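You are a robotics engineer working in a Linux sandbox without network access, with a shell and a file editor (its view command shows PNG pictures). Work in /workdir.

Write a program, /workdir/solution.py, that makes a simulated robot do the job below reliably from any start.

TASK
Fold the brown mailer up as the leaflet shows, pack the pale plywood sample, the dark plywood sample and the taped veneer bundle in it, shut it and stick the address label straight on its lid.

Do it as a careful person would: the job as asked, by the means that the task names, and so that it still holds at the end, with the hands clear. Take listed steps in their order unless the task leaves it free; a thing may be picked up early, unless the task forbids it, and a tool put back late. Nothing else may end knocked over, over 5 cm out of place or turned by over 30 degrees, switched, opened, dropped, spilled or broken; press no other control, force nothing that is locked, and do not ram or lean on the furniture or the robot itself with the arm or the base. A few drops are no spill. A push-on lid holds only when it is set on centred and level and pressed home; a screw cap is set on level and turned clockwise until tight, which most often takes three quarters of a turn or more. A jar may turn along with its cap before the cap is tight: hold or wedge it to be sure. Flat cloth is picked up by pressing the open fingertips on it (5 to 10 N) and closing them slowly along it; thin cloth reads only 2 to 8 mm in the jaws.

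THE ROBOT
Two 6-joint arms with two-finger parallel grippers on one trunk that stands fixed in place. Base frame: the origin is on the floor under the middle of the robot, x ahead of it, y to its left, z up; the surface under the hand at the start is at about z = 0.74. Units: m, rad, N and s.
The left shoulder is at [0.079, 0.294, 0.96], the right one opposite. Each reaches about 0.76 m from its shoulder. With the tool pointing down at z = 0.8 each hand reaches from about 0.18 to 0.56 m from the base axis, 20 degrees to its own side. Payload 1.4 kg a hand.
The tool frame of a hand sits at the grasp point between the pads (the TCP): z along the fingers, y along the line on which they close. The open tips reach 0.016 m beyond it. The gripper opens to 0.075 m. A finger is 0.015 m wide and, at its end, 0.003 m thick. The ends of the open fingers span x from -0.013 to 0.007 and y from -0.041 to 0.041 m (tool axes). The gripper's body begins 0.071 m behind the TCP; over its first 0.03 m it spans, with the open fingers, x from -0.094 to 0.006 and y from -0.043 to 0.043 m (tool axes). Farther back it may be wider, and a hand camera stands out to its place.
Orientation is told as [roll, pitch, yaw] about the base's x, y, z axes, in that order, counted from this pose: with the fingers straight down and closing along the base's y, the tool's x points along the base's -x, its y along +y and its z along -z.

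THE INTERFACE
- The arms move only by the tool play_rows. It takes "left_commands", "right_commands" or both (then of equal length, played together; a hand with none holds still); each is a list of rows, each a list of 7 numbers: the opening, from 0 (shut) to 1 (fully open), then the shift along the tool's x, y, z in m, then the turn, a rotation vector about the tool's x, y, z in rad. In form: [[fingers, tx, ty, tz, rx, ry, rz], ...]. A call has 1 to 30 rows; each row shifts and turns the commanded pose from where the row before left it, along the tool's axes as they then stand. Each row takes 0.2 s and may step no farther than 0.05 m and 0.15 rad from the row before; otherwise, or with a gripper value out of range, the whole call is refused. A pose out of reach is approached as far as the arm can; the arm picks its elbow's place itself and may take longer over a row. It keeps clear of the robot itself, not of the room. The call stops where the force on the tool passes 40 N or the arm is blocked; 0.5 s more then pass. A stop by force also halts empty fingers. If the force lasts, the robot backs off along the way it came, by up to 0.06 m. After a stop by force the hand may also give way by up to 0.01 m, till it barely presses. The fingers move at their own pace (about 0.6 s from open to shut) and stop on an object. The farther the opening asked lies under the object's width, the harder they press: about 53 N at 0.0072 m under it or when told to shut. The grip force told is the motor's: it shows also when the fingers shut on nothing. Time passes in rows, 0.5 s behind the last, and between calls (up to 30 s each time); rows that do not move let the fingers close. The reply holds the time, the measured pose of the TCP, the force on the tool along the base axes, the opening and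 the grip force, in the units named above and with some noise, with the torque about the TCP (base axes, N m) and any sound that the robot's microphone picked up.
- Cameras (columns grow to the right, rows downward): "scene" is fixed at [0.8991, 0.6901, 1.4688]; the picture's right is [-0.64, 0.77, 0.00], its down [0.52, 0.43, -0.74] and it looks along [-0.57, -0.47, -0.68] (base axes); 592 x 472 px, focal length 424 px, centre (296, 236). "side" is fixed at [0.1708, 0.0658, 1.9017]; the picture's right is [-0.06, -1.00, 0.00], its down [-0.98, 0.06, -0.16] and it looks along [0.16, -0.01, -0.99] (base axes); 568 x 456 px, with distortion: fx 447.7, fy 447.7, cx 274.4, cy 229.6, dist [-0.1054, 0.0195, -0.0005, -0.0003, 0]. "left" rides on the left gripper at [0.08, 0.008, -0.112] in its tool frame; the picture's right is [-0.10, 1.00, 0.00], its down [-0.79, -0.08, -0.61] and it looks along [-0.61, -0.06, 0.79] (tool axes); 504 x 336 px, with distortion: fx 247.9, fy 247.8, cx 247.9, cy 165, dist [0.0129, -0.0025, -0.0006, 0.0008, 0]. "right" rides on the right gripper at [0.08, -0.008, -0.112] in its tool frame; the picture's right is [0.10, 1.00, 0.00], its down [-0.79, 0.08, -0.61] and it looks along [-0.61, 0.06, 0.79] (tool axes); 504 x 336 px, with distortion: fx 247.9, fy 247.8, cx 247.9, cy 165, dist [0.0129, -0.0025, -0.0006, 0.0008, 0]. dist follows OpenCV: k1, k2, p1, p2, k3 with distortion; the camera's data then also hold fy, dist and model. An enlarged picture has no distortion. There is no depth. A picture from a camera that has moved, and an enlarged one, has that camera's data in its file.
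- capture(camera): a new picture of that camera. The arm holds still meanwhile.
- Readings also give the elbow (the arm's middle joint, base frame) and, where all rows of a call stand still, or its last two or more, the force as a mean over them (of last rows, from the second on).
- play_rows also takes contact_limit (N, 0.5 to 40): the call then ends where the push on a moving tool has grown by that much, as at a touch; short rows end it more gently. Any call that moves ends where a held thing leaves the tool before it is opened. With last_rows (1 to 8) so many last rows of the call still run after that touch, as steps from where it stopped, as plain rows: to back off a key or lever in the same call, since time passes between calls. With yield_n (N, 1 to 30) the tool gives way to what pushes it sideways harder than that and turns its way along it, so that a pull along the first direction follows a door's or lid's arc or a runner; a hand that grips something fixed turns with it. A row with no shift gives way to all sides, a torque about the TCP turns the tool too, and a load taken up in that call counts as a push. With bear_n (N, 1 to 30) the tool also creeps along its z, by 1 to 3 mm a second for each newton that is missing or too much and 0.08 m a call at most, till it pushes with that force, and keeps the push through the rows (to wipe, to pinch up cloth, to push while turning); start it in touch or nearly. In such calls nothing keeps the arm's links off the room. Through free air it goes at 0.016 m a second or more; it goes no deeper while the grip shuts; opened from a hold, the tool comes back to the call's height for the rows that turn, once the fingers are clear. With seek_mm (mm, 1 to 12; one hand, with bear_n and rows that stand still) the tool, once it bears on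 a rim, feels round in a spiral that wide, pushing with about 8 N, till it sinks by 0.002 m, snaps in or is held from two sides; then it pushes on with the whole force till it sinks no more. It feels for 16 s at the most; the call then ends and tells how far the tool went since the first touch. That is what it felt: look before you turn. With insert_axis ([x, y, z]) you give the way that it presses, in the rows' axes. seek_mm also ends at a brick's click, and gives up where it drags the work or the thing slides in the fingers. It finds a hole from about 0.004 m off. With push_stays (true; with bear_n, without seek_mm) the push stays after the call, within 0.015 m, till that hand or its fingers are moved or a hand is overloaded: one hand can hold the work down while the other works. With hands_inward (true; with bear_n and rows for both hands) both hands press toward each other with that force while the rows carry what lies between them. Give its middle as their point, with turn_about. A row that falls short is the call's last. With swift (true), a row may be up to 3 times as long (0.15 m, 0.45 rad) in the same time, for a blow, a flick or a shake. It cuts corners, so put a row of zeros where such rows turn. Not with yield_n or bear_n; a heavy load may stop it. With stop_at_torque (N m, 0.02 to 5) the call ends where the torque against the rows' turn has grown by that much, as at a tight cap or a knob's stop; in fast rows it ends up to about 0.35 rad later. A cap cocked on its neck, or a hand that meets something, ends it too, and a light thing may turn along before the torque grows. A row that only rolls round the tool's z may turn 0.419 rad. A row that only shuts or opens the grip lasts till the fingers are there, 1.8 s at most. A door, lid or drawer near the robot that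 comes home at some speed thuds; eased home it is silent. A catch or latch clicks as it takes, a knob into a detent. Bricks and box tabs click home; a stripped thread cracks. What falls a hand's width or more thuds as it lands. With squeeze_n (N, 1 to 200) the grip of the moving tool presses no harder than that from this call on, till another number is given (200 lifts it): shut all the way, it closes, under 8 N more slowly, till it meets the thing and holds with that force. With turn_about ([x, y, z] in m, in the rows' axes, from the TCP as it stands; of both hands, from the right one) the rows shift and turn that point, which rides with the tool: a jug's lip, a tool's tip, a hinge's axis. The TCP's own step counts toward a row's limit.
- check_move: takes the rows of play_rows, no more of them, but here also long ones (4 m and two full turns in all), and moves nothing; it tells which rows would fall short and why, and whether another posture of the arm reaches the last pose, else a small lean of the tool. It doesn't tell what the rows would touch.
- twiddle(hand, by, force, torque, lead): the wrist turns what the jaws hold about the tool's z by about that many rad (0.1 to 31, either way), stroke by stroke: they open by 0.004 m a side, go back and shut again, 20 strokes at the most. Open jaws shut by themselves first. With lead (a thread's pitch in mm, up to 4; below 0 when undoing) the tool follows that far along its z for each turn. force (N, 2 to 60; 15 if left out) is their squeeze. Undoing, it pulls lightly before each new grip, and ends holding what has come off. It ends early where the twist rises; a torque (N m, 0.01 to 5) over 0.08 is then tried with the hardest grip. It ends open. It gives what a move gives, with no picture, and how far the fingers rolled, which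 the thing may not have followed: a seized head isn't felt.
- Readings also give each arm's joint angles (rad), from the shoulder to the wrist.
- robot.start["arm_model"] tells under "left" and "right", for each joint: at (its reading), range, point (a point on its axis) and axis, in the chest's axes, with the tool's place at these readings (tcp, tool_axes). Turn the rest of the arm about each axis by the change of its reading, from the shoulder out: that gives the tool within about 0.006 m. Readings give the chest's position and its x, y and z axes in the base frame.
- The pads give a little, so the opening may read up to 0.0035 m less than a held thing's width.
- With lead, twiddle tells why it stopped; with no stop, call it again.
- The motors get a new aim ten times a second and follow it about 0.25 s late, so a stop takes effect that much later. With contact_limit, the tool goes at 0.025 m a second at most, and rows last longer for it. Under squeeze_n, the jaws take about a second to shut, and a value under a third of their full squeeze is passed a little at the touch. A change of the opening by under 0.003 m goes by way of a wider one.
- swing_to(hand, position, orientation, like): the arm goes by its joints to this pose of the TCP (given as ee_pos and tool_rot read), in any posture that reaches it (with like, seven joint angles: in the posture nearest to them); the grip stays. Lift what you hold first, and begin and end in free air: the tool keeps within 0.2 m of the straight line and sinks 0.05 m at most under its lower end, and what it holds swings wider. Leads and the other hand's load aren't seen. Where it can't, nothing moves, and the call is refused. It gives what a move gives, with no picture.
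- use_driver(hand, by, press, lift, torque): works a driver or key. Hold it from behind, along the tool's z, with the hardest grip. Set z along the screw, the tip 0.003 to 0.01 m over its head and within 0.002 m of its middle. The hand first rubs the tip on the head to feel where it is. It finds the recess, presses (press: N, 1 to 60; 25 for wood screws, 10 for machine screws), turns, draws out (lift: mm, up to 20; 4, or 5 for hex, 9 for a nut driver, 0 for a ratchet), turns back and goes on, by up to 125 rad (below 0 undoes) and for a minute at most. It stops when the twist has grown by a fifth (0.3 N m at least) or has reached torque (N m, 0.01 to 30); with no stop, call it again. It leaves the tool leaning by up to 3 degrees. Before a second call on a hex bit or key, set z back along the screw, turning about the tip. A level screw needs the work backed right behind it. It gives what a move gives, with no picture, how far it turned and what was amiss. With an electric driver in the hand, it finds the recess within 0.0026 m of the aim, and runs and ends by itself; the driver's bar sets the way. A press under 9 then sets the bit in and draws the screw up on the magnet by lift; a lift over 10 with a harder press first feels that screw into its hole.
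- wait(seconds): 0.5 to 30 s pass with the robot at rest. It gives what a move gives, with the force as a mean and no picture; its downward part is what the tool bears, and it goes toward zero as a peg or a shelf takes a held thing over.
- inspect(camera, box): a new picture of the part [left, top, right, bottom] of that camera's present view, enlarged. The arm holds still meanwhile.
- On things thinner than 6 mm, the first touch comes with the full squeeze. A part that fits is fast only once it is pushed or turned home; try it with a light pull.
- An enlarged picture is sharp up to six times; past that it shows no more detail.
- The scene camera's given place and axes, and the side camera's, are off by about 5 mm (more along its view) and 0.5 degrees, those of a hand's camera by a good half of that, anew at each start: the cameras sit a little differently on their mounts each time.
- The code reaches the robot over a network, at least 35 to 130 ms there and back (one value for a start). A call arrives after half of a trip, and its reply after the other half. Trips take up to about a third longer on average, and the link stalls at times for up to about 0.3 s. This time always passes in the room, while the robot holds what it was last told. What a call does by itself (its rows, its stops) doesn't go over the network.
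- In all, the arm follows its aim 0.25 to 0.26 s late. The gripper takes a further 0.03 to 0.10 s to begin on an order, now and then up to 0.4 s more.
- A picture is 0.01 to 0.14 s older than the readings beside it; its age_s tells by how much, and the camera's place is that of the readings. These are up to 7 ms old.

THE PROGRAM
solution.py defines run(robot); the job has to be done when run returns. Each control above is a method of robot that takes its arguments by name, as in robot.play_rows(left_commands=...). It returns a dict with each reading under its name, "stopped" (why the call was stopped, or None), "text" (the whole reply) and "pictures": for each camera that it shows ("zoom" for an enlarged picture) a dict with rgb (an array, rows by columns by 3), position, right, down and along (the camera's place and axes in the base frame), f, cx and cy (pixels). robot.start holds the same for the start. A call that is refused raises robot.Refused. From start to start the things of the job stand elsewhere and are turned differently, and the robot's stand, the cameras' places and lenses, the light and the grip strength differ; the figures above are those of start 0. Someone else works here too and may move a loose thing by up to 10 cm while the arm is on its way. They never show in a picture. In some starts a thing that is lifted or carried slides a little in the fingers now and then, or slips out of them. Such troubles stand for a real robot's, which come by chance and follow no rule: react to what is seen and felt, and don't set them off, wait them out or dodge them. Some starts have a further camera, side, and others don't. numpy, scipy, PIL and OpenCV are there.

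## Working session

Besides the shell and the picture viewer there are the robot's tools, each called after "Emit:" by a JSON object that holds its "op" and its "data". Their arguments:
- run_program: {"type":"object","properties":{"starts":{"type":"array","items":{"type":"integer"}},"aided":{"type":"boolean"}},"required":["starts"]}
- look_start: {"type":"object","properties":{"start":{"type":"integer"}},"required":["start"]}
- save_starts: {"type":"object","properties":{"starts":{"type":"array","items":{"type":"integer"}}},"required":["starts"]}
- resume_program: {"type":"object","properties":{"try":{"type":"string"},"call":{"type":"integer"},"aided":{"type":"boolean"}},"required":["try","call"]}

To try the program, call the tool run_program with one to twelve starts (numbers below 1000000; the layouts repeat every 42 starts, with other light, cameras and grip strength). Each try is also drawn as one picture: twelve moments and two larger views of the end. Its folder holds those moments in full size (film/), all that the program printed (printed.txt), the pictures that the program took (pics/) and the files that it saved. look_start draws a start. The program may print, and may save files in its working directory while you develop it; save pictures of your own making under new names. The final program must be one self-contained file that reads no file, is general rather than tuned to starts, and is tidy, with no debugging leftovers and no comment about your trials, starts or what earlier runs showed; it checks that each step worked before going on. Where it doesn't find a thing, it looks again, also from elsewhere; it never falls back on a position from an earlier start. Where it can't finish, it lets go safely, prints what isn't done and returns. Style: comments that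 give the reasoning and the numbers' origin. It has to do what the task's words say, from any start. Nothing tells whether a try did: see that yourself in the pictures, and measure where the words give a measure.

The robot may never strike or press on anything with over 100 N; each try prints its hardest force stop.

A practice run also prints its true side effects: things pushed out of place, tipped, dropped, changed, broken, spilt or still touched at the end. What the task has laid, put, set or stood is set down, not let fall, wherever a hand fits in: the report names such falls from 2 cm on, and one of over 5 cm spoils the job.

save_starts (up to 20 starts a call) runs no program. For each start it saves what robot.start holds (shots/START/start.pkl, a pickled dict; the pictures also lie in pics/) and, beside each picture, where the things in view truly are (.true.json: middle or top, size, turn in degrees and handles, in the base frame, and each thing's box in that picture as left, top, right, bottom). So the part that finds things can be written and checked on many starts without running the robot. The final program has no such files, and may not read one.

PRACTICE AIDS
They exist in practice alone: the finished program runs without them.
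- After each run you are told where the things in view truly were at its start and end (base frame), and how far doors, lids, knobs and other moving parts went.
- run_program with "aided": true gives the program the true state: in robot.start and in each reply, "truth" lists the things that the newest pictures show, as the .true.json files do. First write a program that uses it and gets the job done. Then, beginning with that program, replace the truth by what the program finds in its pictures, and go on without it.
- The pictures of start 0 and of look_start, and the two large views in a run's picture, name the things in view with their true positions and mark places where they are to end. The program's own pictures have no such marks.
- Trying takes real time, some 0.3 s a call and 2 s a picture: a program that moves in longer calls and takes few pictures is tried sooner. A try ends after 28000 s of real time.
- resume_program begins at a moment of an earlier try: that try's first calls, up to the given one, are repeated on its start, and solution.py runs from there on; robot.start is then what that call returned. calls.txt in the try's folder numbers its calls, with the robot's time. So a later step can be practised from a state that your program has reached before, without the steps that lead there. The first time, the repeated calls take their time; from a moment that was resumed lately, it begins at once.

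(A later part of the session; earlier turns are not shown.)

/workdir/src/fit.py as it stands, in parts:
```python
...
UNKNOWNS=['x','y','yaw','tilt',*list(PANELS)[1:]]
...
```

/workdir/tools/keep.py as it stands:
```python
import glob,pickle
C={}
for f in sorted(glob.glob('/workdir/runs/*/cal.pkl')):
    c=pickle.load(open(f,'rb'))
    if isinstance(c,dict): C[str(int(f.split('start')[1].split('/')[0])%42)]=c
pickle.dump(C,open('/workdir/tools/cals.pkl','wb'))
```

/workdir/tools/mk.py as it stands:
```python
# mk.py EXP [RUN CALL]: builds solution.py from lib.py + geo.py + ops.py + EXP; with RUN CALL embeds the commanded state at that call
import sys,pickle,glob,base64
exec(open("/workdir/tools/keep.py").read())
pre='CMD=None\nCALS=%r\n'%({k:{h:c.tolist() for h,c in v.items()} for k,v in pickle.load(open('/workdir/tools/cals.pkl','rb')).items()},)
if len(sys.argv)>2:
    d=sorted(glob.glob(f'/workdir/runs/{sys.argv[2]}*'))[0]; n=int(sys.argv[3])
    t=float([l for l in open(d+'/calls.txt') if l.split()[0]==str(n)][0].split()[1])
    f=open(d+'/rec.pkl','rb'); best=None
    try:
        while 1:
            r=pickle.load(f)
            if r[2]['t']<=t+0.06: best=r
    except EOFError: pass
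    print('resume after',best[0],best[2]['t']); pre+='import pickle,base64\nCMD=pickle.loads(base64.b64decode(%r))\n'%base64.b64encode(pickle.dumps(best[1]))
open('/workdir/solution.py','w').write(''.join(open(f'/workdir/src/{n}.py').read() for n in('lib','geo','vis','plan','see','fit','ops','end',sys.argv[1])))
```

Emit:
{"op": "run_program", "data": {"starts": [213,228,212,223,215,250], "aided": true}}

```text
start 213: the program crashed; ended at 101 s after 61 calls; force stops 0; side effects: none; picture: runs/065_start213/film.png
truly, at the start (base frame, m): brown mailer middle [0.421, 0.058, 0.741], turned -110.0 degrees; pale plywood sample middle [0.432, 0.393, 0.749], turned 18.0 degrees; brown mailer inside top [0.425, 0.057, 0.743], turned -110.0 degrees; dark plywood sample middle [0.627, 0.249, 0.749], turned -138.0 degrees; taped veneer bundle middle [0.456, -0.226, 0.749], turned -31.0 degrees; address label middle [0.426, -0.408, 0.815], turned -64.0 degrees; brown mailer left front ear middle [0.377, 0.209, 0.741], turned to -0.0 degrees (shut 90.0, open 0.0); brown mailer front wall middle [0.333, 0.089, 0.741], turned to 0.0 degrees (shut 90.0, open 0.0); brown mailer left outer wall middle [0.466, 0.186, 0.741], turned to 0.0 degrees (shut 90.0, open 0.0); brown mailer left wall top middle [0.478, 0.218, 0.741], turned to 0.0 degrees (shut 90.0, open 0.0); brown mailer left inner wall middle [0.489, 0.251, 0.741], turned to 0.0 degrees (shut 90.0, open 0.0); label feeder middle [0.46, -0.391, 0.777], turned -64.0 degrees; brown mailer left back ear middle [0.55, 0.148, 0.741], turned to 0.0 degrees (shut 90.0, open 0.0); brown mailer right front ear middle [0.292, -0.031, 0.741], turned to -0.0 degrees (shut 90.0, open 0.0); brown mailer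 back wall middle [0.509, 0.027, 0.741], turned to -0.0 degrees (shut 90.0, open 0.0); brown mailer right outer wall middle [0.376, -0.069, 0.741], turned to 0.0 degrees (shut 90.0, open 0.0)
truly, at the end (base frame, m): brown mailer middle [0.421, 0.058, 0.741], turned -110.0 degrees; pale plywood sample middle [0.432, 0.393, 0.749], turned 18.0 degrees; brown mailer inside top [0.425, 0.057, 0.743], turned -110.0 degrees; dark plywood sample middle [0.627, 0.249, 0.749], turned -138.0 degrees; taped veneer bundle middle [0.456, -0.226, 0.749], turned -31.0 degrees; address label middle [0.426, -0.408, 0.815], turned -64.0 degrees; brown mailer left front ear middle [0.377, 0.209, 0.741], turned to -0.0 degrees (shut 90.0, open 0.0); brown mailer right inner wall middle [0.352, -0.134, 0.741], turned to 0.0 degrees (shut 90.0, open 0.0); label feeder middle [0.46, -0.391, 0.777], turned -64.0 degrees; brown mailer front wall middle [0.333, 0.089, 0.741], turned to 0.0 degrees (shut 90.0, open 0.0); brown mailer right wall top middle [0.364, -0.102, 0.741], turned to 0.0 degrees (shut 90.0, open 0.0); brown mailer left outer wall middle [0.466, 0.186, 0.741], turned to 0.0 degrees (shut 90.0, open 0.0); brown mailer left wall top middle [0.478, 0.218, 0.741], turned to 0.0 degrees (shut 90.0, open 0.0); brown mailer left inner wall middle [0.489, 0.251, 0.741], turned to 0.0 degrees (shut 90.0, open 0.0); brown mailer right outer wall middle [0.376, -0.069, 0.741], turned to 0.0 degrees (shut 90.0, open 0.0); brown mailer right front ear middle [0.292, -0.031, 0.741], turned to -0.0 degrees (shut 90.0, open 0.0)
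truly, parts that move: brown mailer left front ear turns from 90 (shut) to 0 (open) degrees: -0 at the start, -0 to -0 on the way, -0 at the end; brown mailer front wall turns from 90 (shut) to 0 (open) degrees: 0 at the start, 0 to 0 on the way, 0 at the end; brown mailer left outer wall turns from 90 (shut) to 0 (open) degrees: 0 at the start, 0 to 0 on the way, 0 at the end; brown mailer left wall top turns from 90 (shut) to 0 (open) degrees: 0 at the start, 0 to 0 on the way, 0 at the end; brown mailer left inner wall turns from 90 (shut) to 0 (open) degrees: 0 at the start, 0 to 0 on the way, 0 at the end; brown mailer left back ear turns from 90 (shut) to 0 (open) degrees: 0 at the start, 0 to 0 on the way, 0 at the end; brown mailer right front ear turns from 90 (shut) to 0 (open) degrees: -0 at the start, -0 to -0 on the way, -0 at the end; brown mailer back wall turns from 90 (shut) to 0 (open) degrees: -0 at the start, -0 to -0 on the way, -0 at the end
Traceback (most recent call last):
  File "solution.py", line 1334, in run
    try: survey(b); look(b)
                    ~~~~^^^
  File "solution.py", line 1257, in look
    state,share=fit_mailer(views,state,likely,locked); b.set(*state[:3]); b.ang=settled(state,b.latched); record(b,views,guess,share,likely,locked)
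                                                                                                          ~~~~~~^^^^^^^^^^^^^^^^^^^^^^^^^^^^^^^^^^^
  File "solution.py", line 1263, in record
    m=b.th['brown mailer']; o=f" err{A([*(b.c[:2]-A(m['centre'][:2])*1000),(b.yaw-m['yaw']+180)%360-180])} "+' '.join(f'{k}{b.ang[k]-a:+.0f}' for k,a in b.real.items() if abs(b.ang[k]-a)>4 and k not in locked)
                                                                                                             ~~~~~~~~^^^^^^^^^^^^^^^^^^^^^^^^^^^^^^^^^^^^^^^^^^^^^^^^^^^^^^^^^^^^^^^^^^^^^^^^^^^^^^^^^^^^^^^^^^^^
  File "solution.py", line 1263, in <genexpr>
    m=b.th['brown mailer']; o=f" err{A([*(b.c[:2]-A(m['centre'][:2])*1000),(b.yaw-m['yaw']+180)%360-180])} "+' '.join(f'{k}{b.ang[k]-a:+.0f}' for k,a in b.real.items() if abs(b.ang[k]-a)>4 and k not in locked)
                                                                                                                                                                               ~~~~~^^^
KeyError: 'base'

start 228: the program crashed; ended at 101 s after 61 calls; force stops 0; side effects: none; picture: runs/065_start228/film.png
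truly, at the start (base frame, m): brown mailer middle [0.462, 0.066, 0.741], turned -137.0 degrees; pale plywood sample middle [0.341, 0.29, 0.749], turned 161.0 degrees; brown mailer inside top [0.465, 0.063, 0.743], turned -137.0 degrees; dark plywood sample middle [0.512, 0.419, 0.749], turned 102.0 degrees; taped veneer bundle middle [0.358, -0.394, 0.749], turned 90.0 degrees; address label middle [0.45, -0.347, 0.815], turned -86.0 degrees; brown mailer right inner wall middle [0.312, -0.073, 0.741], turned to 0.0 degrees (shut 90.0, open 0.0); brown mailer right wall top middle [0.338, -0.05, 0.741], turned to 0.0 degrees (shut 90.0, open 0.0); brown mailer right outer wall middle [0.363, -0.026, 0.741], turned to 0.0 degrees (shut 90.0, open 0.0); brown mailer right front ear middle [0.306, 0.046, 0.741], turned to -0.0 degrees (shut 90.0, open 0.0); brown mailer front wall middle [0.399, 0.134, 0.741], turned to 0.0 degrees (shut 90.0, open 0.0); brown mailer right back ear middle [0.431, -0.088, 0.741], turned to 0.0 degrees (shut 90.0, open 0.0); brown mailer left front ear middle [0.493, 0.22, 0.741], turned to -0.0 degrees (shut 90.0, open 0.0); brown mailer right lid wing middle [0.504, -0.149, 0.741], turned to 0.0 degrees (shut 90.0, open 0.0); brown mailer back wall middle [0.526, -0.003, 0.741], turned to -0.0 degrees (shut 90.0, open 0.0); brown mailer left outer wall middle [0.561, 0.157, 0.741], turned to 0.0 degrees (shut 90.0, open 0.0)
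truly, at the end (base frame, m): brown mailer middle [0.462, 0.066, 0.741], turned -137.0 degrees; pale plywood sample middle [0.341, 0.29, 0.749], turned 161.0 degrees; brown mailer inside top [0.465, 0.063, 0.743], turned -137.0 degrees; dark plywood sample middle [0.512, 0.419, 0.749], turned 102.0 degrees; taped veneer bundle middle [0.358, -0.394, 0.749], turned 90.0 degrees; address label middle [0.45, -0.347, 0.815], turned -86.0 degrees; label feeder middle [0.488, -0.344, 0.777], turned -86.0 degrees; brown mailer front wall middle [0.399, 0.134, 0.741], turned to 0.0 degrees (shut 90.0, open 0.0); brown mailer right inner wall middle [0.312, -0.073, 0.741], turned to 0.0 degrees (shut 90.0, open 0.0); brown mailer right front ear middle [0.306, 0.046, 0.741], turned to -0.0 degrees (shut 90.0, open 0.0); brown mailer right wall top middle [0.338, -0.05, 0.741], turned to 0.0 degrees (shut 90.0, open 0.0); brown mailer left front ear middle [0.493, 0.22, 0.741], turned to -0.0 degrees (shut 90.0, open 0.0); brown mailer right back ear middle [0.431, -0.088, 0.741], turned to 0.0 degrees (shut 90.0, open 0.0); brown mailer right outer wall middle [0.363, -0.026, 0.741], turned to 0.0 degrees (shut 90.0, open 0.0); brown mailer right lid wing middle [0.504, -0.149, 0.741], turned to 0.0 degrees (shut 90.0, open 0.0); brown mailer left outer wall middle [0.561, 0.157, 0.741], turned to 0.0 degrees (shut 90.0, open 0.0)
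truly, parts that move: brown mailer right inner wall turns from 90 (shut) to 0 (open) degrees: 0 at the start, 0 to 0 on the way, 0 at the end; brown mailer right wall top turns from 90 (shut) to 0 (open) degrees: 0 at the start, 0 to 0 on the way, 0 at the end; brown mailer right outer wall turns from 90 (shut) to 0 (open) degrees: 0 at the start, 0 to 0 on the way, 0 at the end; brown mailer right front ear turns from 90 (shut) to 0 (open) degrees: -0 at the start, -0 to -0 on the way, -0 at the end; brown mailer front wall turns from 90 (shut) to 0 (open) degrees: 0 at the start, 0 to 0 on the way, 0 at the end; brown mailer right back ear turns from 90 (shut) to 0 (open) degrees: 0 at the start, 0 to 0 on the way, 0 at the end; brown mailer left front ear turns from 90 (shut) to 0 (open) degrees: -0 at the start, -0 to -0 on the way, -0 at the end; brown mailer right lid wing turns from 90 (shut) to 0 (open) degrees: 0 at the start, 0 to 0 on the way, 0 at the end
Traceback (most recent call last):
  File "solution.py", line 1334, in run
    try: survey(b); look(b)
                    ~~~~^^^
  File "solution.py", line 1257, in look
    state,share=fit_mailer(views,state,likely,locked); b.set(*state[:3]); b.ang=settled(state,b.latched); record(b,views,guess,share,likely,locked)
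                                                                                                          ~~~~~~^^^^^^^^^^^^^^^^^^^^^^^^^^^^^^^^^^^
  File "solution.py", line 1263, in record
    m=b.th['brown mailer']; o=f" err{A([*(b.c[:2]-A(m['centre'][:2])*1000),(b.yaw-m['yaw']+180)%360-180])} "+' '.join(f'{k}{b.ang[k]-a:+.0f}' for k,a in b.real.items() if abs(b.ang[k]-a)>4 and k not in locked)
                                                                                                             ~~~~~~~~^^^^^^^^^^^^^^^^^^^^^^^^^^^^^^^^^^^^^^^^^^^^^^^^^^^^^^^^^^^^^^^^^^^^^^^^^^^^^^^^^^^^^^^^^^^^
  File "solution.py", line 1263, in <genexpr>
    m=b.th['brown mailer']; o=f" err{A([*(b.c[:2]-A(m['centre'][:2])*1000),(b.yaw-m['yaw']+180)%360-180])} "+' '.join(f'{k}{b.ang[k]-a:+.0f}' for k,a in b.real.items() if abs(b.ang[k]-a)>4 and k not in locked)
                                                                                                                                                                               ~~~~~^^^
KeyError: 'base'

start 212: the program crashed; ended at 103 s after 61 calls; force stops 0; side effects: none; picture: runs/065_start212/film.png
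truly, at the start (base frame, m): brown mailer middle [0.379, 0.147, 0.741], turned -125.0 degrees; pale plywood sample middle [0.293, 0.505, 0.749], turned -111.0 degrees; brown mailer inside top [0.382, 0.145, 0.743], turned -125.0 degrees; dark plywood sample middle [0.538, 0.403, 0.749], turned -56.0 degrees; taped veneer bundle middle [0.368, -0.26, 0.749], turned -161.0 degrees; address label middle [0.535, -0.213, 0.815], turned -81.0 degrees; brown mailer right inner wall middle [0.262, -0.021, 0.741], turned to 0.0 degrees (shut 90.0, open 0.0); brown mailer right wall top middle [0.282, 0.007, 0.741], turned to 0.0 degrees (shut 90.0, open 0.0); brown mailer right outer wall middle [0.302, 0.036, 0.741], turned to 0.0 degrees (shut 90.0, open 0.0); brown mailer right back ear middle [0.381, -0.01, 0.741], turned to 0.0 degrees (shut 90.0, open 0.0); brown mailer right front ear middle [0.231, 0.095, 0.741], turned to -0.0 degrees (shut 90.0, open 0.0); brown mailer front wall middle [0.302, 0.2, 0.741], turned to 0.0 degrees (shut 90.0, open 0.0); brown mailer right lid wing middle [0.465, -0.054, 0.741], turned to 0.0 degrees (shut 90.0, open 0.0); brown mailer left front ear middle [0.376, 0.304, 0.741], turned to -0.0 degrees (shut 90.0, open 0.0); brown mailer back wall middle [0.455, 0.094, 0.741], turned to -0.0 degrees (shut 90.0, open 0.0); brown mailer left outer wall middle [0.456, 0.258, 0.741], turned to 0.0 degrees (shut 90.0, open 0.0)
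truly, at the end (base frame, m): brown mailer middle [0.379, 0.147, 0.741], turned -125.0 degrees; pale plywood sample middle [0.293, 0.505, 0.749], turned -111.0 degrees; brown mailer inside top [0.382, 0.145, 0.743], turned -125.0 degrees; dark plywood sample middle [0.538, 0.403, 0.749], turned -56.0 degrees; taped veneer bundle middle [0.368, -0.26, 0.749], turned -161.0 degrees; address label middle [0.535, -0.213, 0.815], turned -81.0 degrees; brown mailer front wall middle [0.302, 0.2, 0.741], turned to 0.0 degrees (shut 90.0, open 0.0); brown mailer left front ear middle [0.376, 0.304, 0.741], turned to -0.0 degrees (shut 90.0, open 0.0); brown mailer right front ear middle [0.231, 0.095, 0.741], turned to -0.0 degrees (shut 90.0, open 0.0); brown mailer left outer wall middle [0.456, 0.258, 0.741], turned to 0.0 degrees (shut 90.0, open 0.0); brown mailer left wall top middle [0.475, 0.287, 0.741], turned to 0.0 degrees (shut 90.0, open 0.0); brown mailer left inner wall middle [0.495, 0.315, 0.741], turned to 0.0 degrees (shut 90.0, open 0.0); brown mailer right outer wall middle [0.302, 0.036, 0.741], turned to 0.0 degrees (shut 90.0, open 0.0); brown mailer right inner wall middle [0.262, -0.021, 0.741], turned to 0.0 degrees (shut 90.0, open 0.0); brown mailer back wall middle [0.455, 0.094, 0.741], turned to -0.0 degrees (shut 90.0, open 0.0); brown mailer right wall top middle [0.282, 0.007, 0.741], turned to 0.0 degrees (shut 90.0, open 0.0)
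truly, parts that move: brown mailer right inner wall turns from 90 (shut) to 0 (open) degrees: 0 at the start, 0 to 0 on the way, 0 at the end; brown mailer right wall top turns from 90 (shut) to 0 (open) degrees: 0 at the start, 0 to 0 on the way, 0 at the end; brown mailer right outer wall turns from 90 (shut) to 0 (open) degrees: 0 at the start, 0 to 0 on the way, 0 at the end; brown mailer right back ear turns from 90 (shut) to 0 (open) degrees: 0 at the start, 0 to 0 on the way, 0 at the end; brown mailer right front ear turns from 90 (shut) to 0 (open) degrees: -0 at the start, -0 to -0 on the way, -0 at the end; brown mailer front wall turns from 90 (shut) to 0 (open) degrees: 0 at the start, 0 to 0 on the way, 0 at the end; brown mailer right lid wing turns from 90 (shut) to 0 (open) degrees: 0 at the start, 0 to 0 on the way, 0 at the end; brown mailer left front ear turns from 90 (shut) to 0 (open) degrees: -0 at the start, -0 to -0 on the way, -0 at the end
Traceback (most recent call last):
  File "solution.py", line 1334, in run
    try: survey(b); look(b)
                    ~~~~^^^
  File "solution.py", line 1257, in look
    state,share=fit_mailer(views,state,likely,locked); b.set(*state[:3]); b.ang=settled(state,b.latched); record(b,views,guess,share,likely,locked)
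                                                                                                          ~~~~~~^^^^^^^^^^^^^^^^^^^^^^^^^^^^^^^^^^^
  File "solution.py", line 1263, in record
    m=b.th['brown mailer']; o=f" err{A([*(b.c[:2]-A(m['centre'][:2])*1000),(b.yaw-m['yaw']+180)%360-180])} "+' '.join(f'{k}{b.ang[k]-a:+.0f}' for k,a in b.real.items() if abs(b.ang[k]-a)>4 and k not in locked)
                                                                                                             ~~~~~~~~^^^^^^^^^^^^^^^^^^^^^^^^^^^^^^^^^^^^^^^^^^^^^^^^^^^^^^^^^^^^^^^^^^^^^^^^^^^^^^^^^^^^^^^^^^^^
  File "solution.py", line 1263, in <genexpr>
    m=b.th['brown mailer']; o=f" err{A([*(b.c[:2]-A(m['centre'][:2])*1000),(b.yaw-m['yaw']+180)%360-180])} "+' '.join(f'{k}{b.ang[k]-a:+.0f}' for k,a in b.real.items() if abs(b.ang[k]-a)>4 and k not in locked)
                                                                                                                                                                               ~~~~~^^^
KeyError: 'base'

start 223: the program crashed; ended at 104 s after 61 calls; force stops 0; side effects: none; picture: runs/065_start223/film.png
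truly, at the start (base frame, m): brown mailer middle [0.28, -0.018, 0.741], turned -83.0 degrees; pale plywood sample middle [0.406, 0.333, 0.749], turned -50.0 degrees; brown mailer inside top [0.284, -0.017, 0.743], turned -83.0 degrees; dark plywood sample middle [0.543, 0.229, 0.749], turned 99.0 degrees; taped veneer bundle middle [0.294, -0.392, 0.749], turned -75.0 degrees; address label middle [0.451, -0.303, 0.815], turned -112.0 degrees; brown mailer left back ear middle [0.356, 0.12, 0.741], turned to 0.0 degrees (shut 90.0, open 0.0); brown mailer left outer wall middle [0.264, 0.116, 0.741], turned to 0.0 degrees (shut 90.0, open 0.0); brown mailer left wall top middle [0.26, 0.151, 0.741], turned to 0.0 degrees (shut 90.0, open 0.0); brown mailer left inner wall middle [0.256, 0.185, 0.741], turned to 0.0 degrees (shut 90.0, open 0.0); brown mailer back wall middle [0.373, -0.007, 0.741], turned to -0.0 degrees (shut 90.0, open 0.0); brown mailer left lid wing middle [0.451, 0.119, 0.741], turned to 0.0 degrees (shut 90.0, open 0.0); brown mailer left front ear middle [0.174, 0.098, 0.741], turned to -0.0 degrees (shut 90.0, open 0.0); brown mailer right outer wall middle [0.296, -0.152, 0.741], turned to 0.0 degrees (shut 90.0, open 0.0); brown mailer right wall top middle [0.3, -0.186, 0.741], turned to 0.0 degrees (shut 90.0, open 0.0); brown mailer right inner wall middle [0.304, -0.22, 0.741], turned to 0.0 degrees (shut 90.0, open 0.0)
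truly, at the end (base frame, m): brown mailer middle [0.28, -0.018, 0.741], turned -83.0 degrees; pale plywood sample middle [0.406, 0.333, 0.749], turned -50.0 degrees; brown mailer inside top [0.284, -0.017, 0.743], turned -83.0 degrees; dark plywood sample middle [0.543, 0.229, 0.749], turned 99.0 degrees; taped veneer bundle middle [0.294, -0.392, 0.749], turned -75.0 degrees; address label middle [0.451, -0.303, 0.815], turned -112.0 degrees; brown mailer right inner wall middle [0.304, -0.22, 0.741], turned to 0.0 degrees (shut 90.0, open 0.0); brown mailer right wall top middle [0.3, -0.186, 0.741], turned to 0.0 degrees (shut 90.0, open 0.0); brown mailer left inner wall middle [0.256, 0.185, 0.741], turned to 0.0 degrees (shut 90.0, open 0.0); brown mailer right outer wall middle [0.296, -0.152, 0.741], turned to 0.0 degrees (shut 90.0, open 0.0); brown mailer left wall top middle [0.26, 0.151, 0.741], turned to 0.0 degrees (shut 90.0, open 0.0); brown mailer right front ear middle [0.204, -0.155, 0.741], turned to -0.0 degrees (shut 90.0, open 0.0); brown mailer left outer wall middle [0.264, 0.116, 0.741], turned to 0.0 degrees (shut 90.0, open 0.0); label feeder middle [0.486, -0.317, 0.777], turned -112.0 degrees; brown mailer right back ear middle [0.386, -0.133, 0.741], turned to 0.0 degrees (shut 90.0, open 0.0); brown mailer left back ear middle [0.356, 0.12, 0.741], turned to 0.0 degrees (shut 90.0, open 0.0)
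truly, parts that move: brown mailer left back ear turns from 90 (shut) to 0 (open) degrees: 0 at the start, 0 to 0 on the way, 0 at the end; brown mailer left outer wall turns from 90 (shut) to 0 (open) degrees: 0 at the start, 0 to 0 on the way, 0 at the end; brown mailer left wall top turns from 90 (shut) to 0 (open) degrees: 0 at the start, 0 to 0 on the way, 0 at the end; brown mailer left inner wall turns from 90 (shut) to 0 (open) degrees: 0 at the start, 0 to 0 on the way, 0 at the end; brown mailer back wall turns from 90 (shut) to 0 (open) degrees: -0 at the start, -0 to -0 on the way, -0 at the end; brown mailer left lid wing turns from 90 (shut) to 0 (open) degrees: 0 at the start, 0 to 0 on the way, 0 at the end; brown mailer left front ear turns from 90 (shut) to 0 (open) degrees: -0 at the start, -0 to -0 on the way, -0 at the end; brown mailer right outer wall turns from 90 (shut) to 0 (open) degrees: 0 at the start, 0 to 0 on the way, 0 at the end
Traceback (most recent call last):
  File "solution.py", line 1334, in run
    try: survey(b); look(b)
                    ~~~~^^^
  File "solution.py", line 1257, in look
    state,share=fit_mailer(views,state,likely,locked); b.set(*state[:3]); b.ang=settled(state,b.latched); record(b,views,guess,share,likely,locked)
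                                                                                                          ~~~~~~^^^^^^^^^^^^^^^^^^^^^^^^^^^^^^^^^^^
  File "solution.py", line 1263, in record
    m=b.th['brown mailer']; o=f" err{A([*(b.c[:2]-A(m['centre'][:2])*1000),(b.yaw-m['yaw']+180)%360-180])} "+' '.join(f'{k}{b.ang[k]-a:+.0f}' for k,a in b.real.items() if abs(b.ang[k]-a)>4 and k not in locked)
                                                                                                             ~~~~~~~~^^^^^^^^^^^^^^^^^^^^^^^^^^^^^^^^^^^^^^^^^^^^^^^^^^^^^^^^^^^^^^^^^^^^^^^^^^^^^^^^^^^^^^^^^^^^
  File "solution.py", line 1263, in <genexpr>
    m=b.th['brown mailer']; o=f" err{A([*(b.c[:2]-A(m['centre'][:2])*1000),(b.yaw-m['yaw']+180)%360-180])} "+' '.join(f'{k}{b.ang[k]-a:+.0f}' for k,a in b.real.items() if abs(b.ang[k]-a)>4 and k not in locked)
                                                                                                                                                                               ~~~~~^^^
KeyError: 'base'

start 215: the program crashed; ended at 104 s after 61 calls; force stops 0; side effects: none; picture: runs/065_start215/film.png
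truly, at the start (base frame, m): brown mailer middle [0.513, 0.09, 0.741], turned 146.0 degrees; pale plywood sample middle [0.33, 0.344, 0.749], turned 159.0 degrees; brown mailer inside top [0.511, 0.086, 0.743], turned 146.0 degrees; dark plywood sample middle [0.494, 0.38, 0.749], turned 36.0 degrees; taped veneer bundle middle [0.368, -0.365, 0.749], turned -10.0 degrees; address label middle [0.641, -0.166, 0.815], turned -98.0 degrees; brown mailer right inner wall middle [0.345, 0.205, 0.741], turned to 0.0 degrees (shut 90.0, open 0.0); brown mailer right wall top middle [0.373, 0.186, 0.741], turned to 0.0 degrees (shut 90.0, open 0.0); brown mailer right outer wall middle [0.402, 0.166, 0.741], turned to 0.0 degrees (shut 90.0, open 0.0); brown mailer right back ear middle [0.356, 0.086, 0.741], turned to 0.0 degrees (shut 90.0, open 0.0); brown mailer right front ear middle [0.46, 0.237, 0.741], turned to -0.0 degrees (shut 90.0, open 0.0); brown mailer right lid wing middle [0.313, 0.002, 0.741], turned to 0.0 degrees (shut 90.0, open 0.0); brown mailer back wall middle [0.461, 0.013, 0.741], turned to -0.0 degrees (shut 90.0, open 0.0); brown mailer front wall middle [0.565, 0.166, 0.741], turned to 0.0 degrees (shut 90.0, open 0.0); brown mailer lid middle [0.409, -0.063, 0.741], turned to -0.0 degrees (shut 90.0, open 0.0); brown mailer tuck flap middle [0.36, -0.135, 0.741], turned to -0.0 degrees (shut 90.0, open 0.0)
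truly, at the end (base frame, m): brown mailer middle [0.513, 0.09, 0.741], turned 146.0 degrees; pale plywood sample middle [0.33, 0.344, 0.749], turned 159.0 degrees; brown mailer inside top [0.511, 0.086, 0.743], turned 146.0 degrees; dark plywood sample middle [0.494, 0.38, 0.749], turned 36.0 degrees; taped veneer bundle middle [0.368, -0.365, 0.749], turned -10.0 degrees; address label middle [0.641, -0.166, 0.815], turned -98.0 degrees; brown mailer right inner wall middle [0.345, 0.205, 0.741], turned to 0.0 degrees (shut 90.0, open 0.0); brown mailer right wall top middle [0.373, 0.186, 0.741], turned to 0.0 degrees (shut 90.0, open 0.0); brown mailer tuck flap middle [0.36, -0.135, 0.741], turned to -0.0 degrees (shut 90.0, open 0.0); brown mailer right outer wall middle [0.402, 0.166, 0.741], turned to 0.0 degrees (shut 90.0, open 0.0); brown mailer right front ear middle [0.46, 0.237, 0.741], turned to -0.0 degrees (shut 90.0, open 0.0); brown mailer right back ear middle [0.356, 0.086, 0.741], turned to 0.0 degrees (shut 90.0, open 0.0); brown mailer lid middle [0.409, -0.063, 0.741], turned to -0.0 degrees (shut 90.0, open 0.0); brown mailer right lid wing middle [0.313, 0.002, 0.741], turned to 0.0 degrees (shut 90.0, open 0.0); brown mailer left lid wing middle [0.504, -0.128, 0.741], turned to 0.0 degrees (shut 90.0, open 0.0); brown mailer front wall middle [0.565, 0.166, 0.741], turned to 0.0 degrees (shut 90.0, open 0.0)
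truly, parts that move: brown mailer right inner wall turns from 90 (shut) to 0 (open) degrees: 0 at the start, 0 to 0 on the way, 0 at the end; brown mailer right wall top turns from 90 (shut) to 0 (open) degrees: 0 at the start, 0 to 0 on the way, 0 at the end; brown mailer right outer wall turns from 90 (shut) to 0 (open) degrees: 0 at the start, 0 to 0 on the way, 0 at the end; brown mailer right back ear turns from 90 (shut) to 0 (open) degrees: 0 at the start, 0 to 0 on the way, 0 at the end; brown mailer right front ear turns from 90 (shut) to 0 (open) degrees: -0 at the start, -0 to -0 on the way, -0 at the end; brown mailer right lid wing turns from 90 (shut) to 0 (open) degrees: 0 at the start, 0 to 0 on the way, 0 at the end; brown mailer back wall turns from 90 (shut) to 0 (open) degrees: -0 at the start, -0 to -0 on the way, -0 at the end; brown mailer front wall turns from 90 (shut) to 0 (open) degrees: 0 at the start, 0 to 0 on the way, 0 at the end
Traceback (most recent call last):
  File "solution.py", line 1334, in run
    try: survey(b); look(b)
                    ~~~~^^^
  File "solution.py", line 1257, in look
    state,share=fit_mailer(views,state,likely,locked); b.set(*state[:3]); b.ang=settled(state,b.latched); record(b,views,guess,share,likely,locked)
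                                                                                                          ~~~~~~^^^^^^^^^^^^^^^^^^^^^^^^^^^^^^^^^^^
  File "solution.py", line 1263, in record
    m=b.th['brown mailer']; o=f" err{A([*(b.c[:2]-A(m['centre'][:2])*1000),(b.yaw-m['yaw']+180)%360-180])} "+' '.join(f'{k}{b.ang[k]-a:+.0f}' for k,a in b.real.items() if abs(b.ang[k]-a)>4 and k not in locked)
                                                                                                             ~~~~~~~~^^^^^^^^^^^^^^^^^^^^^^^^^^^^^^^^^^^^^^^^^^^^^^^^^^^^^^^^^^^^^^^^^^^^^^^^^^^^^^^^^^^^^^^^^^^^
  File "solution.py", line 1263, in <genexpr>
    m=b.th['brown mailer']; o=f" err{A([*(b.c[:2]-A(m['centre'][:2])*1000),(b.yaw-m['yaw']+180)%360-180])} "+' '.join(f'{k}{b.ang[k]-a:+.0f}' for k,a in b.real.items() if abs(b.ang[k]-a)>4 and k not in locked)
                                                                                                                                                                               ~~~~~^^^
KeyError: 'base'

start 250: the program crashed; ended at 102 s after 61 calls; force stops 0; side effects: none; picture: runs/065_start250/film.png
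truly, at the start (base frame, m): brown mailer middle [0.327, 0.082, 0.741], turned -78.0 degrees; pale plywood sample middle [0.358, 0.541, 0.749], turned 92.0 degrees; brown mailer inside top [0.331, 0.082, 0.743], turned -78.0 degrees; dark plywood sample middle [0.473, 0.36, 0.749], turned 101.0 degrees; taped veneer bundle middle [0.621, -0.062, 0.749], turned 174.0 degrees; address label middle [0.385, -0.252, 0.815], turned -86.0 degrees; brown mailer right front ear middle [0.264, -0.062, 0.741], turned to -0.0 degrees (shut 90.0, open 0.0); brown mailer right outer wall middle [0.355, -0.05, 0.741], turned to 0.0 degrees (shut 90.0, open 0.0); brown mailer right wall top middle [0.362, -0.085, 0.741], turned to 0.0 degrees (shut 90.0, open 0.0); brown mailer right inner wall middle [0.37, -0.118, 0.741], turned to 0.0 degrees (shut 90.0, open 0.0); brown mailer front wall middle [0.236, 0.062, 0.741], turned to 0.0 degrees (shut 90.0, open 0.0); brown mailer right back ear middle [0.443, -0.024, 0.741], turned to 0.0 degrees (shut 90.0, open 0.0); brown mailer left inner wall middle [0.284, 0.281, 0.741], turned to 0.0 degrees (shut 90.0, open 0.0); brown mailer left wall top middle [0.291, 0.248, 0.741], turned to 0.0 degrees (shut 90.0, open 0.0); brown mailer back wall middle [0.418, 0.101, 0.741], turned to -0.0 degrees (shut 90.0, open 0.0); brown mailer left outer wall middle [0.298, 0.213, 0.741], turned to 0.0 degrees (shut 90.0, open 0.0)
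truly, at the end (base frame, m): brown mailer middle [0.327, 0.082, 0.741], turned -78.0 degrees; pale plywood sample middle [0.358, 0.541, 0.749], turned 92.0 degrees; brown mailer inside top [0.331, 0.082, 0.743], turned -78.0 degrees; dark plywood sample middle [0.473, 0.36, 0.749], turned 101.0 degrees; taped veneer bundle middle [0.621, -0.062, 0.749], turned 174.0 degrees; address label middle [0.385, -0.252, 0.815], turned -86.0 degrees; brown mailer left inner wall middle [0.284, 0.281, 0.741], turned to 0.0 degrees (shut 90.0, open 0.0); brown mailer left wall top middle [0.291, 0.248, 0.741], turned to 0.0 degrees (shut 90.0, open 0.0); label feeder middle [0.423, -0.249, 0.777], turned -86.0 degrees; brown mailer left outer wall middle [0.298, 0.213, 0.741], turned to 0.0 degrees (shut 90.0, open 0.0); brown mailer left front ear middle [0.21, 0.187, 0.741], turned to -0.0 degrees (shut 90.0, open 0.0); brown mailer left back ear middle [0.39, 0.225, 0.741], turned to 0.0 degrees (shut 90.0, open 0.0); brown mailer right inner wall middle [0.37, -0.118, 0.741], turned to 0.0 degrees (shut 90.0, open 0.0); brown mailer right front ear middle [0.264, -0.062, 0.741], turned to -0.0 degrees (shut 90.0, open 0.0); brown mailer right wall top middle [0.362, -0.085, 0.741], turned to 0.0 degrees (shut 90.0, open 0.0); brown mailer front wall middle [0.236, 0.062, 0.741], turned to 0.0 degrees (shut 90.0, open 0.0)
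truly, parts that move: brown mailer right front ear turns from 90 (shut) to 0 (open) degrees: -0 at the start, -0 to -0 on the way, -0 at the end; brown mailer right outer wall turns from 90 (shut) to 0 (open) degrees: 0 at the start, 0 to 0 on the way, 0 at the end; brown mailer right wall top turns from 90 (shut) to 0 (open) degrees: 0 at the start, 0 to 0 on the way, 0 at the end; brown mailer right inner wall turns from 90 (shut) to 0 (open) degrees: 0 at the start, 0 to 0 on the way, 0 at the end; brown mailer front wall turns from 90 (shut) to 0 (open) degrees: 0 at the start, 0 to 0 on the way, 0 at the end; brown mailer right back ear turns from 90 (shut) to 0 (open) degrees: 0 at the start, 0 to 0 on the way, 0 at the end; brown mailer left inner wall turns from 90 (shut) to 0 (open) degrees: 0 at the start, 0 to 0 on the way, 0 at the end; brown mailer left wall top turns from 90 (shut) to 0 (open) degrees: 0 at the start, 0 to 0 on the way, 0 at the end
Traceback (most recent call last):
  File "solution.py", line 1334, in run
    try: survey(b); look(b)
                    ~~~~^^^
  File "solution.py", line 1257, in look
    state,share=fit_mailer(views,state,likely,locked); b.set(*state[:3]); b.ang=settled(state,b.latched); record(b,views,guess,share,likely,locked)
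                                                                                                          ~~~~~~^^^^^^^^^^^^^^^^^^^^^^^^^^^^^^^^^^^
  File "solution.py", line 1263, in record
    m=b.th['brown mailer']; o=f" err{A([*(b.c[:2]-A(m['centre'][:2])*1000),(b.yaw-m['yaw']+180)%360-180])} "+' '.join(f'{k}{b.ang[k]-a:+.0f}' for k,a in b.real.items() if abs(b.ang[k]-a)>4 and k not in locked)
                                                                                                             ~~~~~~~~^^^^^^^^^^^^^^^^^^^^^^^^^^^^^^^^^^^^^^^^^^^^^^^^^^^^^^^^^^^^^^^^^^^^^^^^^^^^^^^^^^^^^^^^^^^^
  File "solution.py", line 1263, in <genexpr>
    m=b.th['brown mailer']; o=f" err{A([*(b.c[:2]-A(m['centre'][:2])*1000),(b.yaw-m['yaw']+180)%360-180])} "+' '.join(f'{k}{b.ang[k]-a:+.0f}' for k,a in b.real.items() if abs(b.ang[k]-a)>4 and k not in locked)
                                                                                                                                                                               ~~~~~^^^
KeyError: 'base'
```

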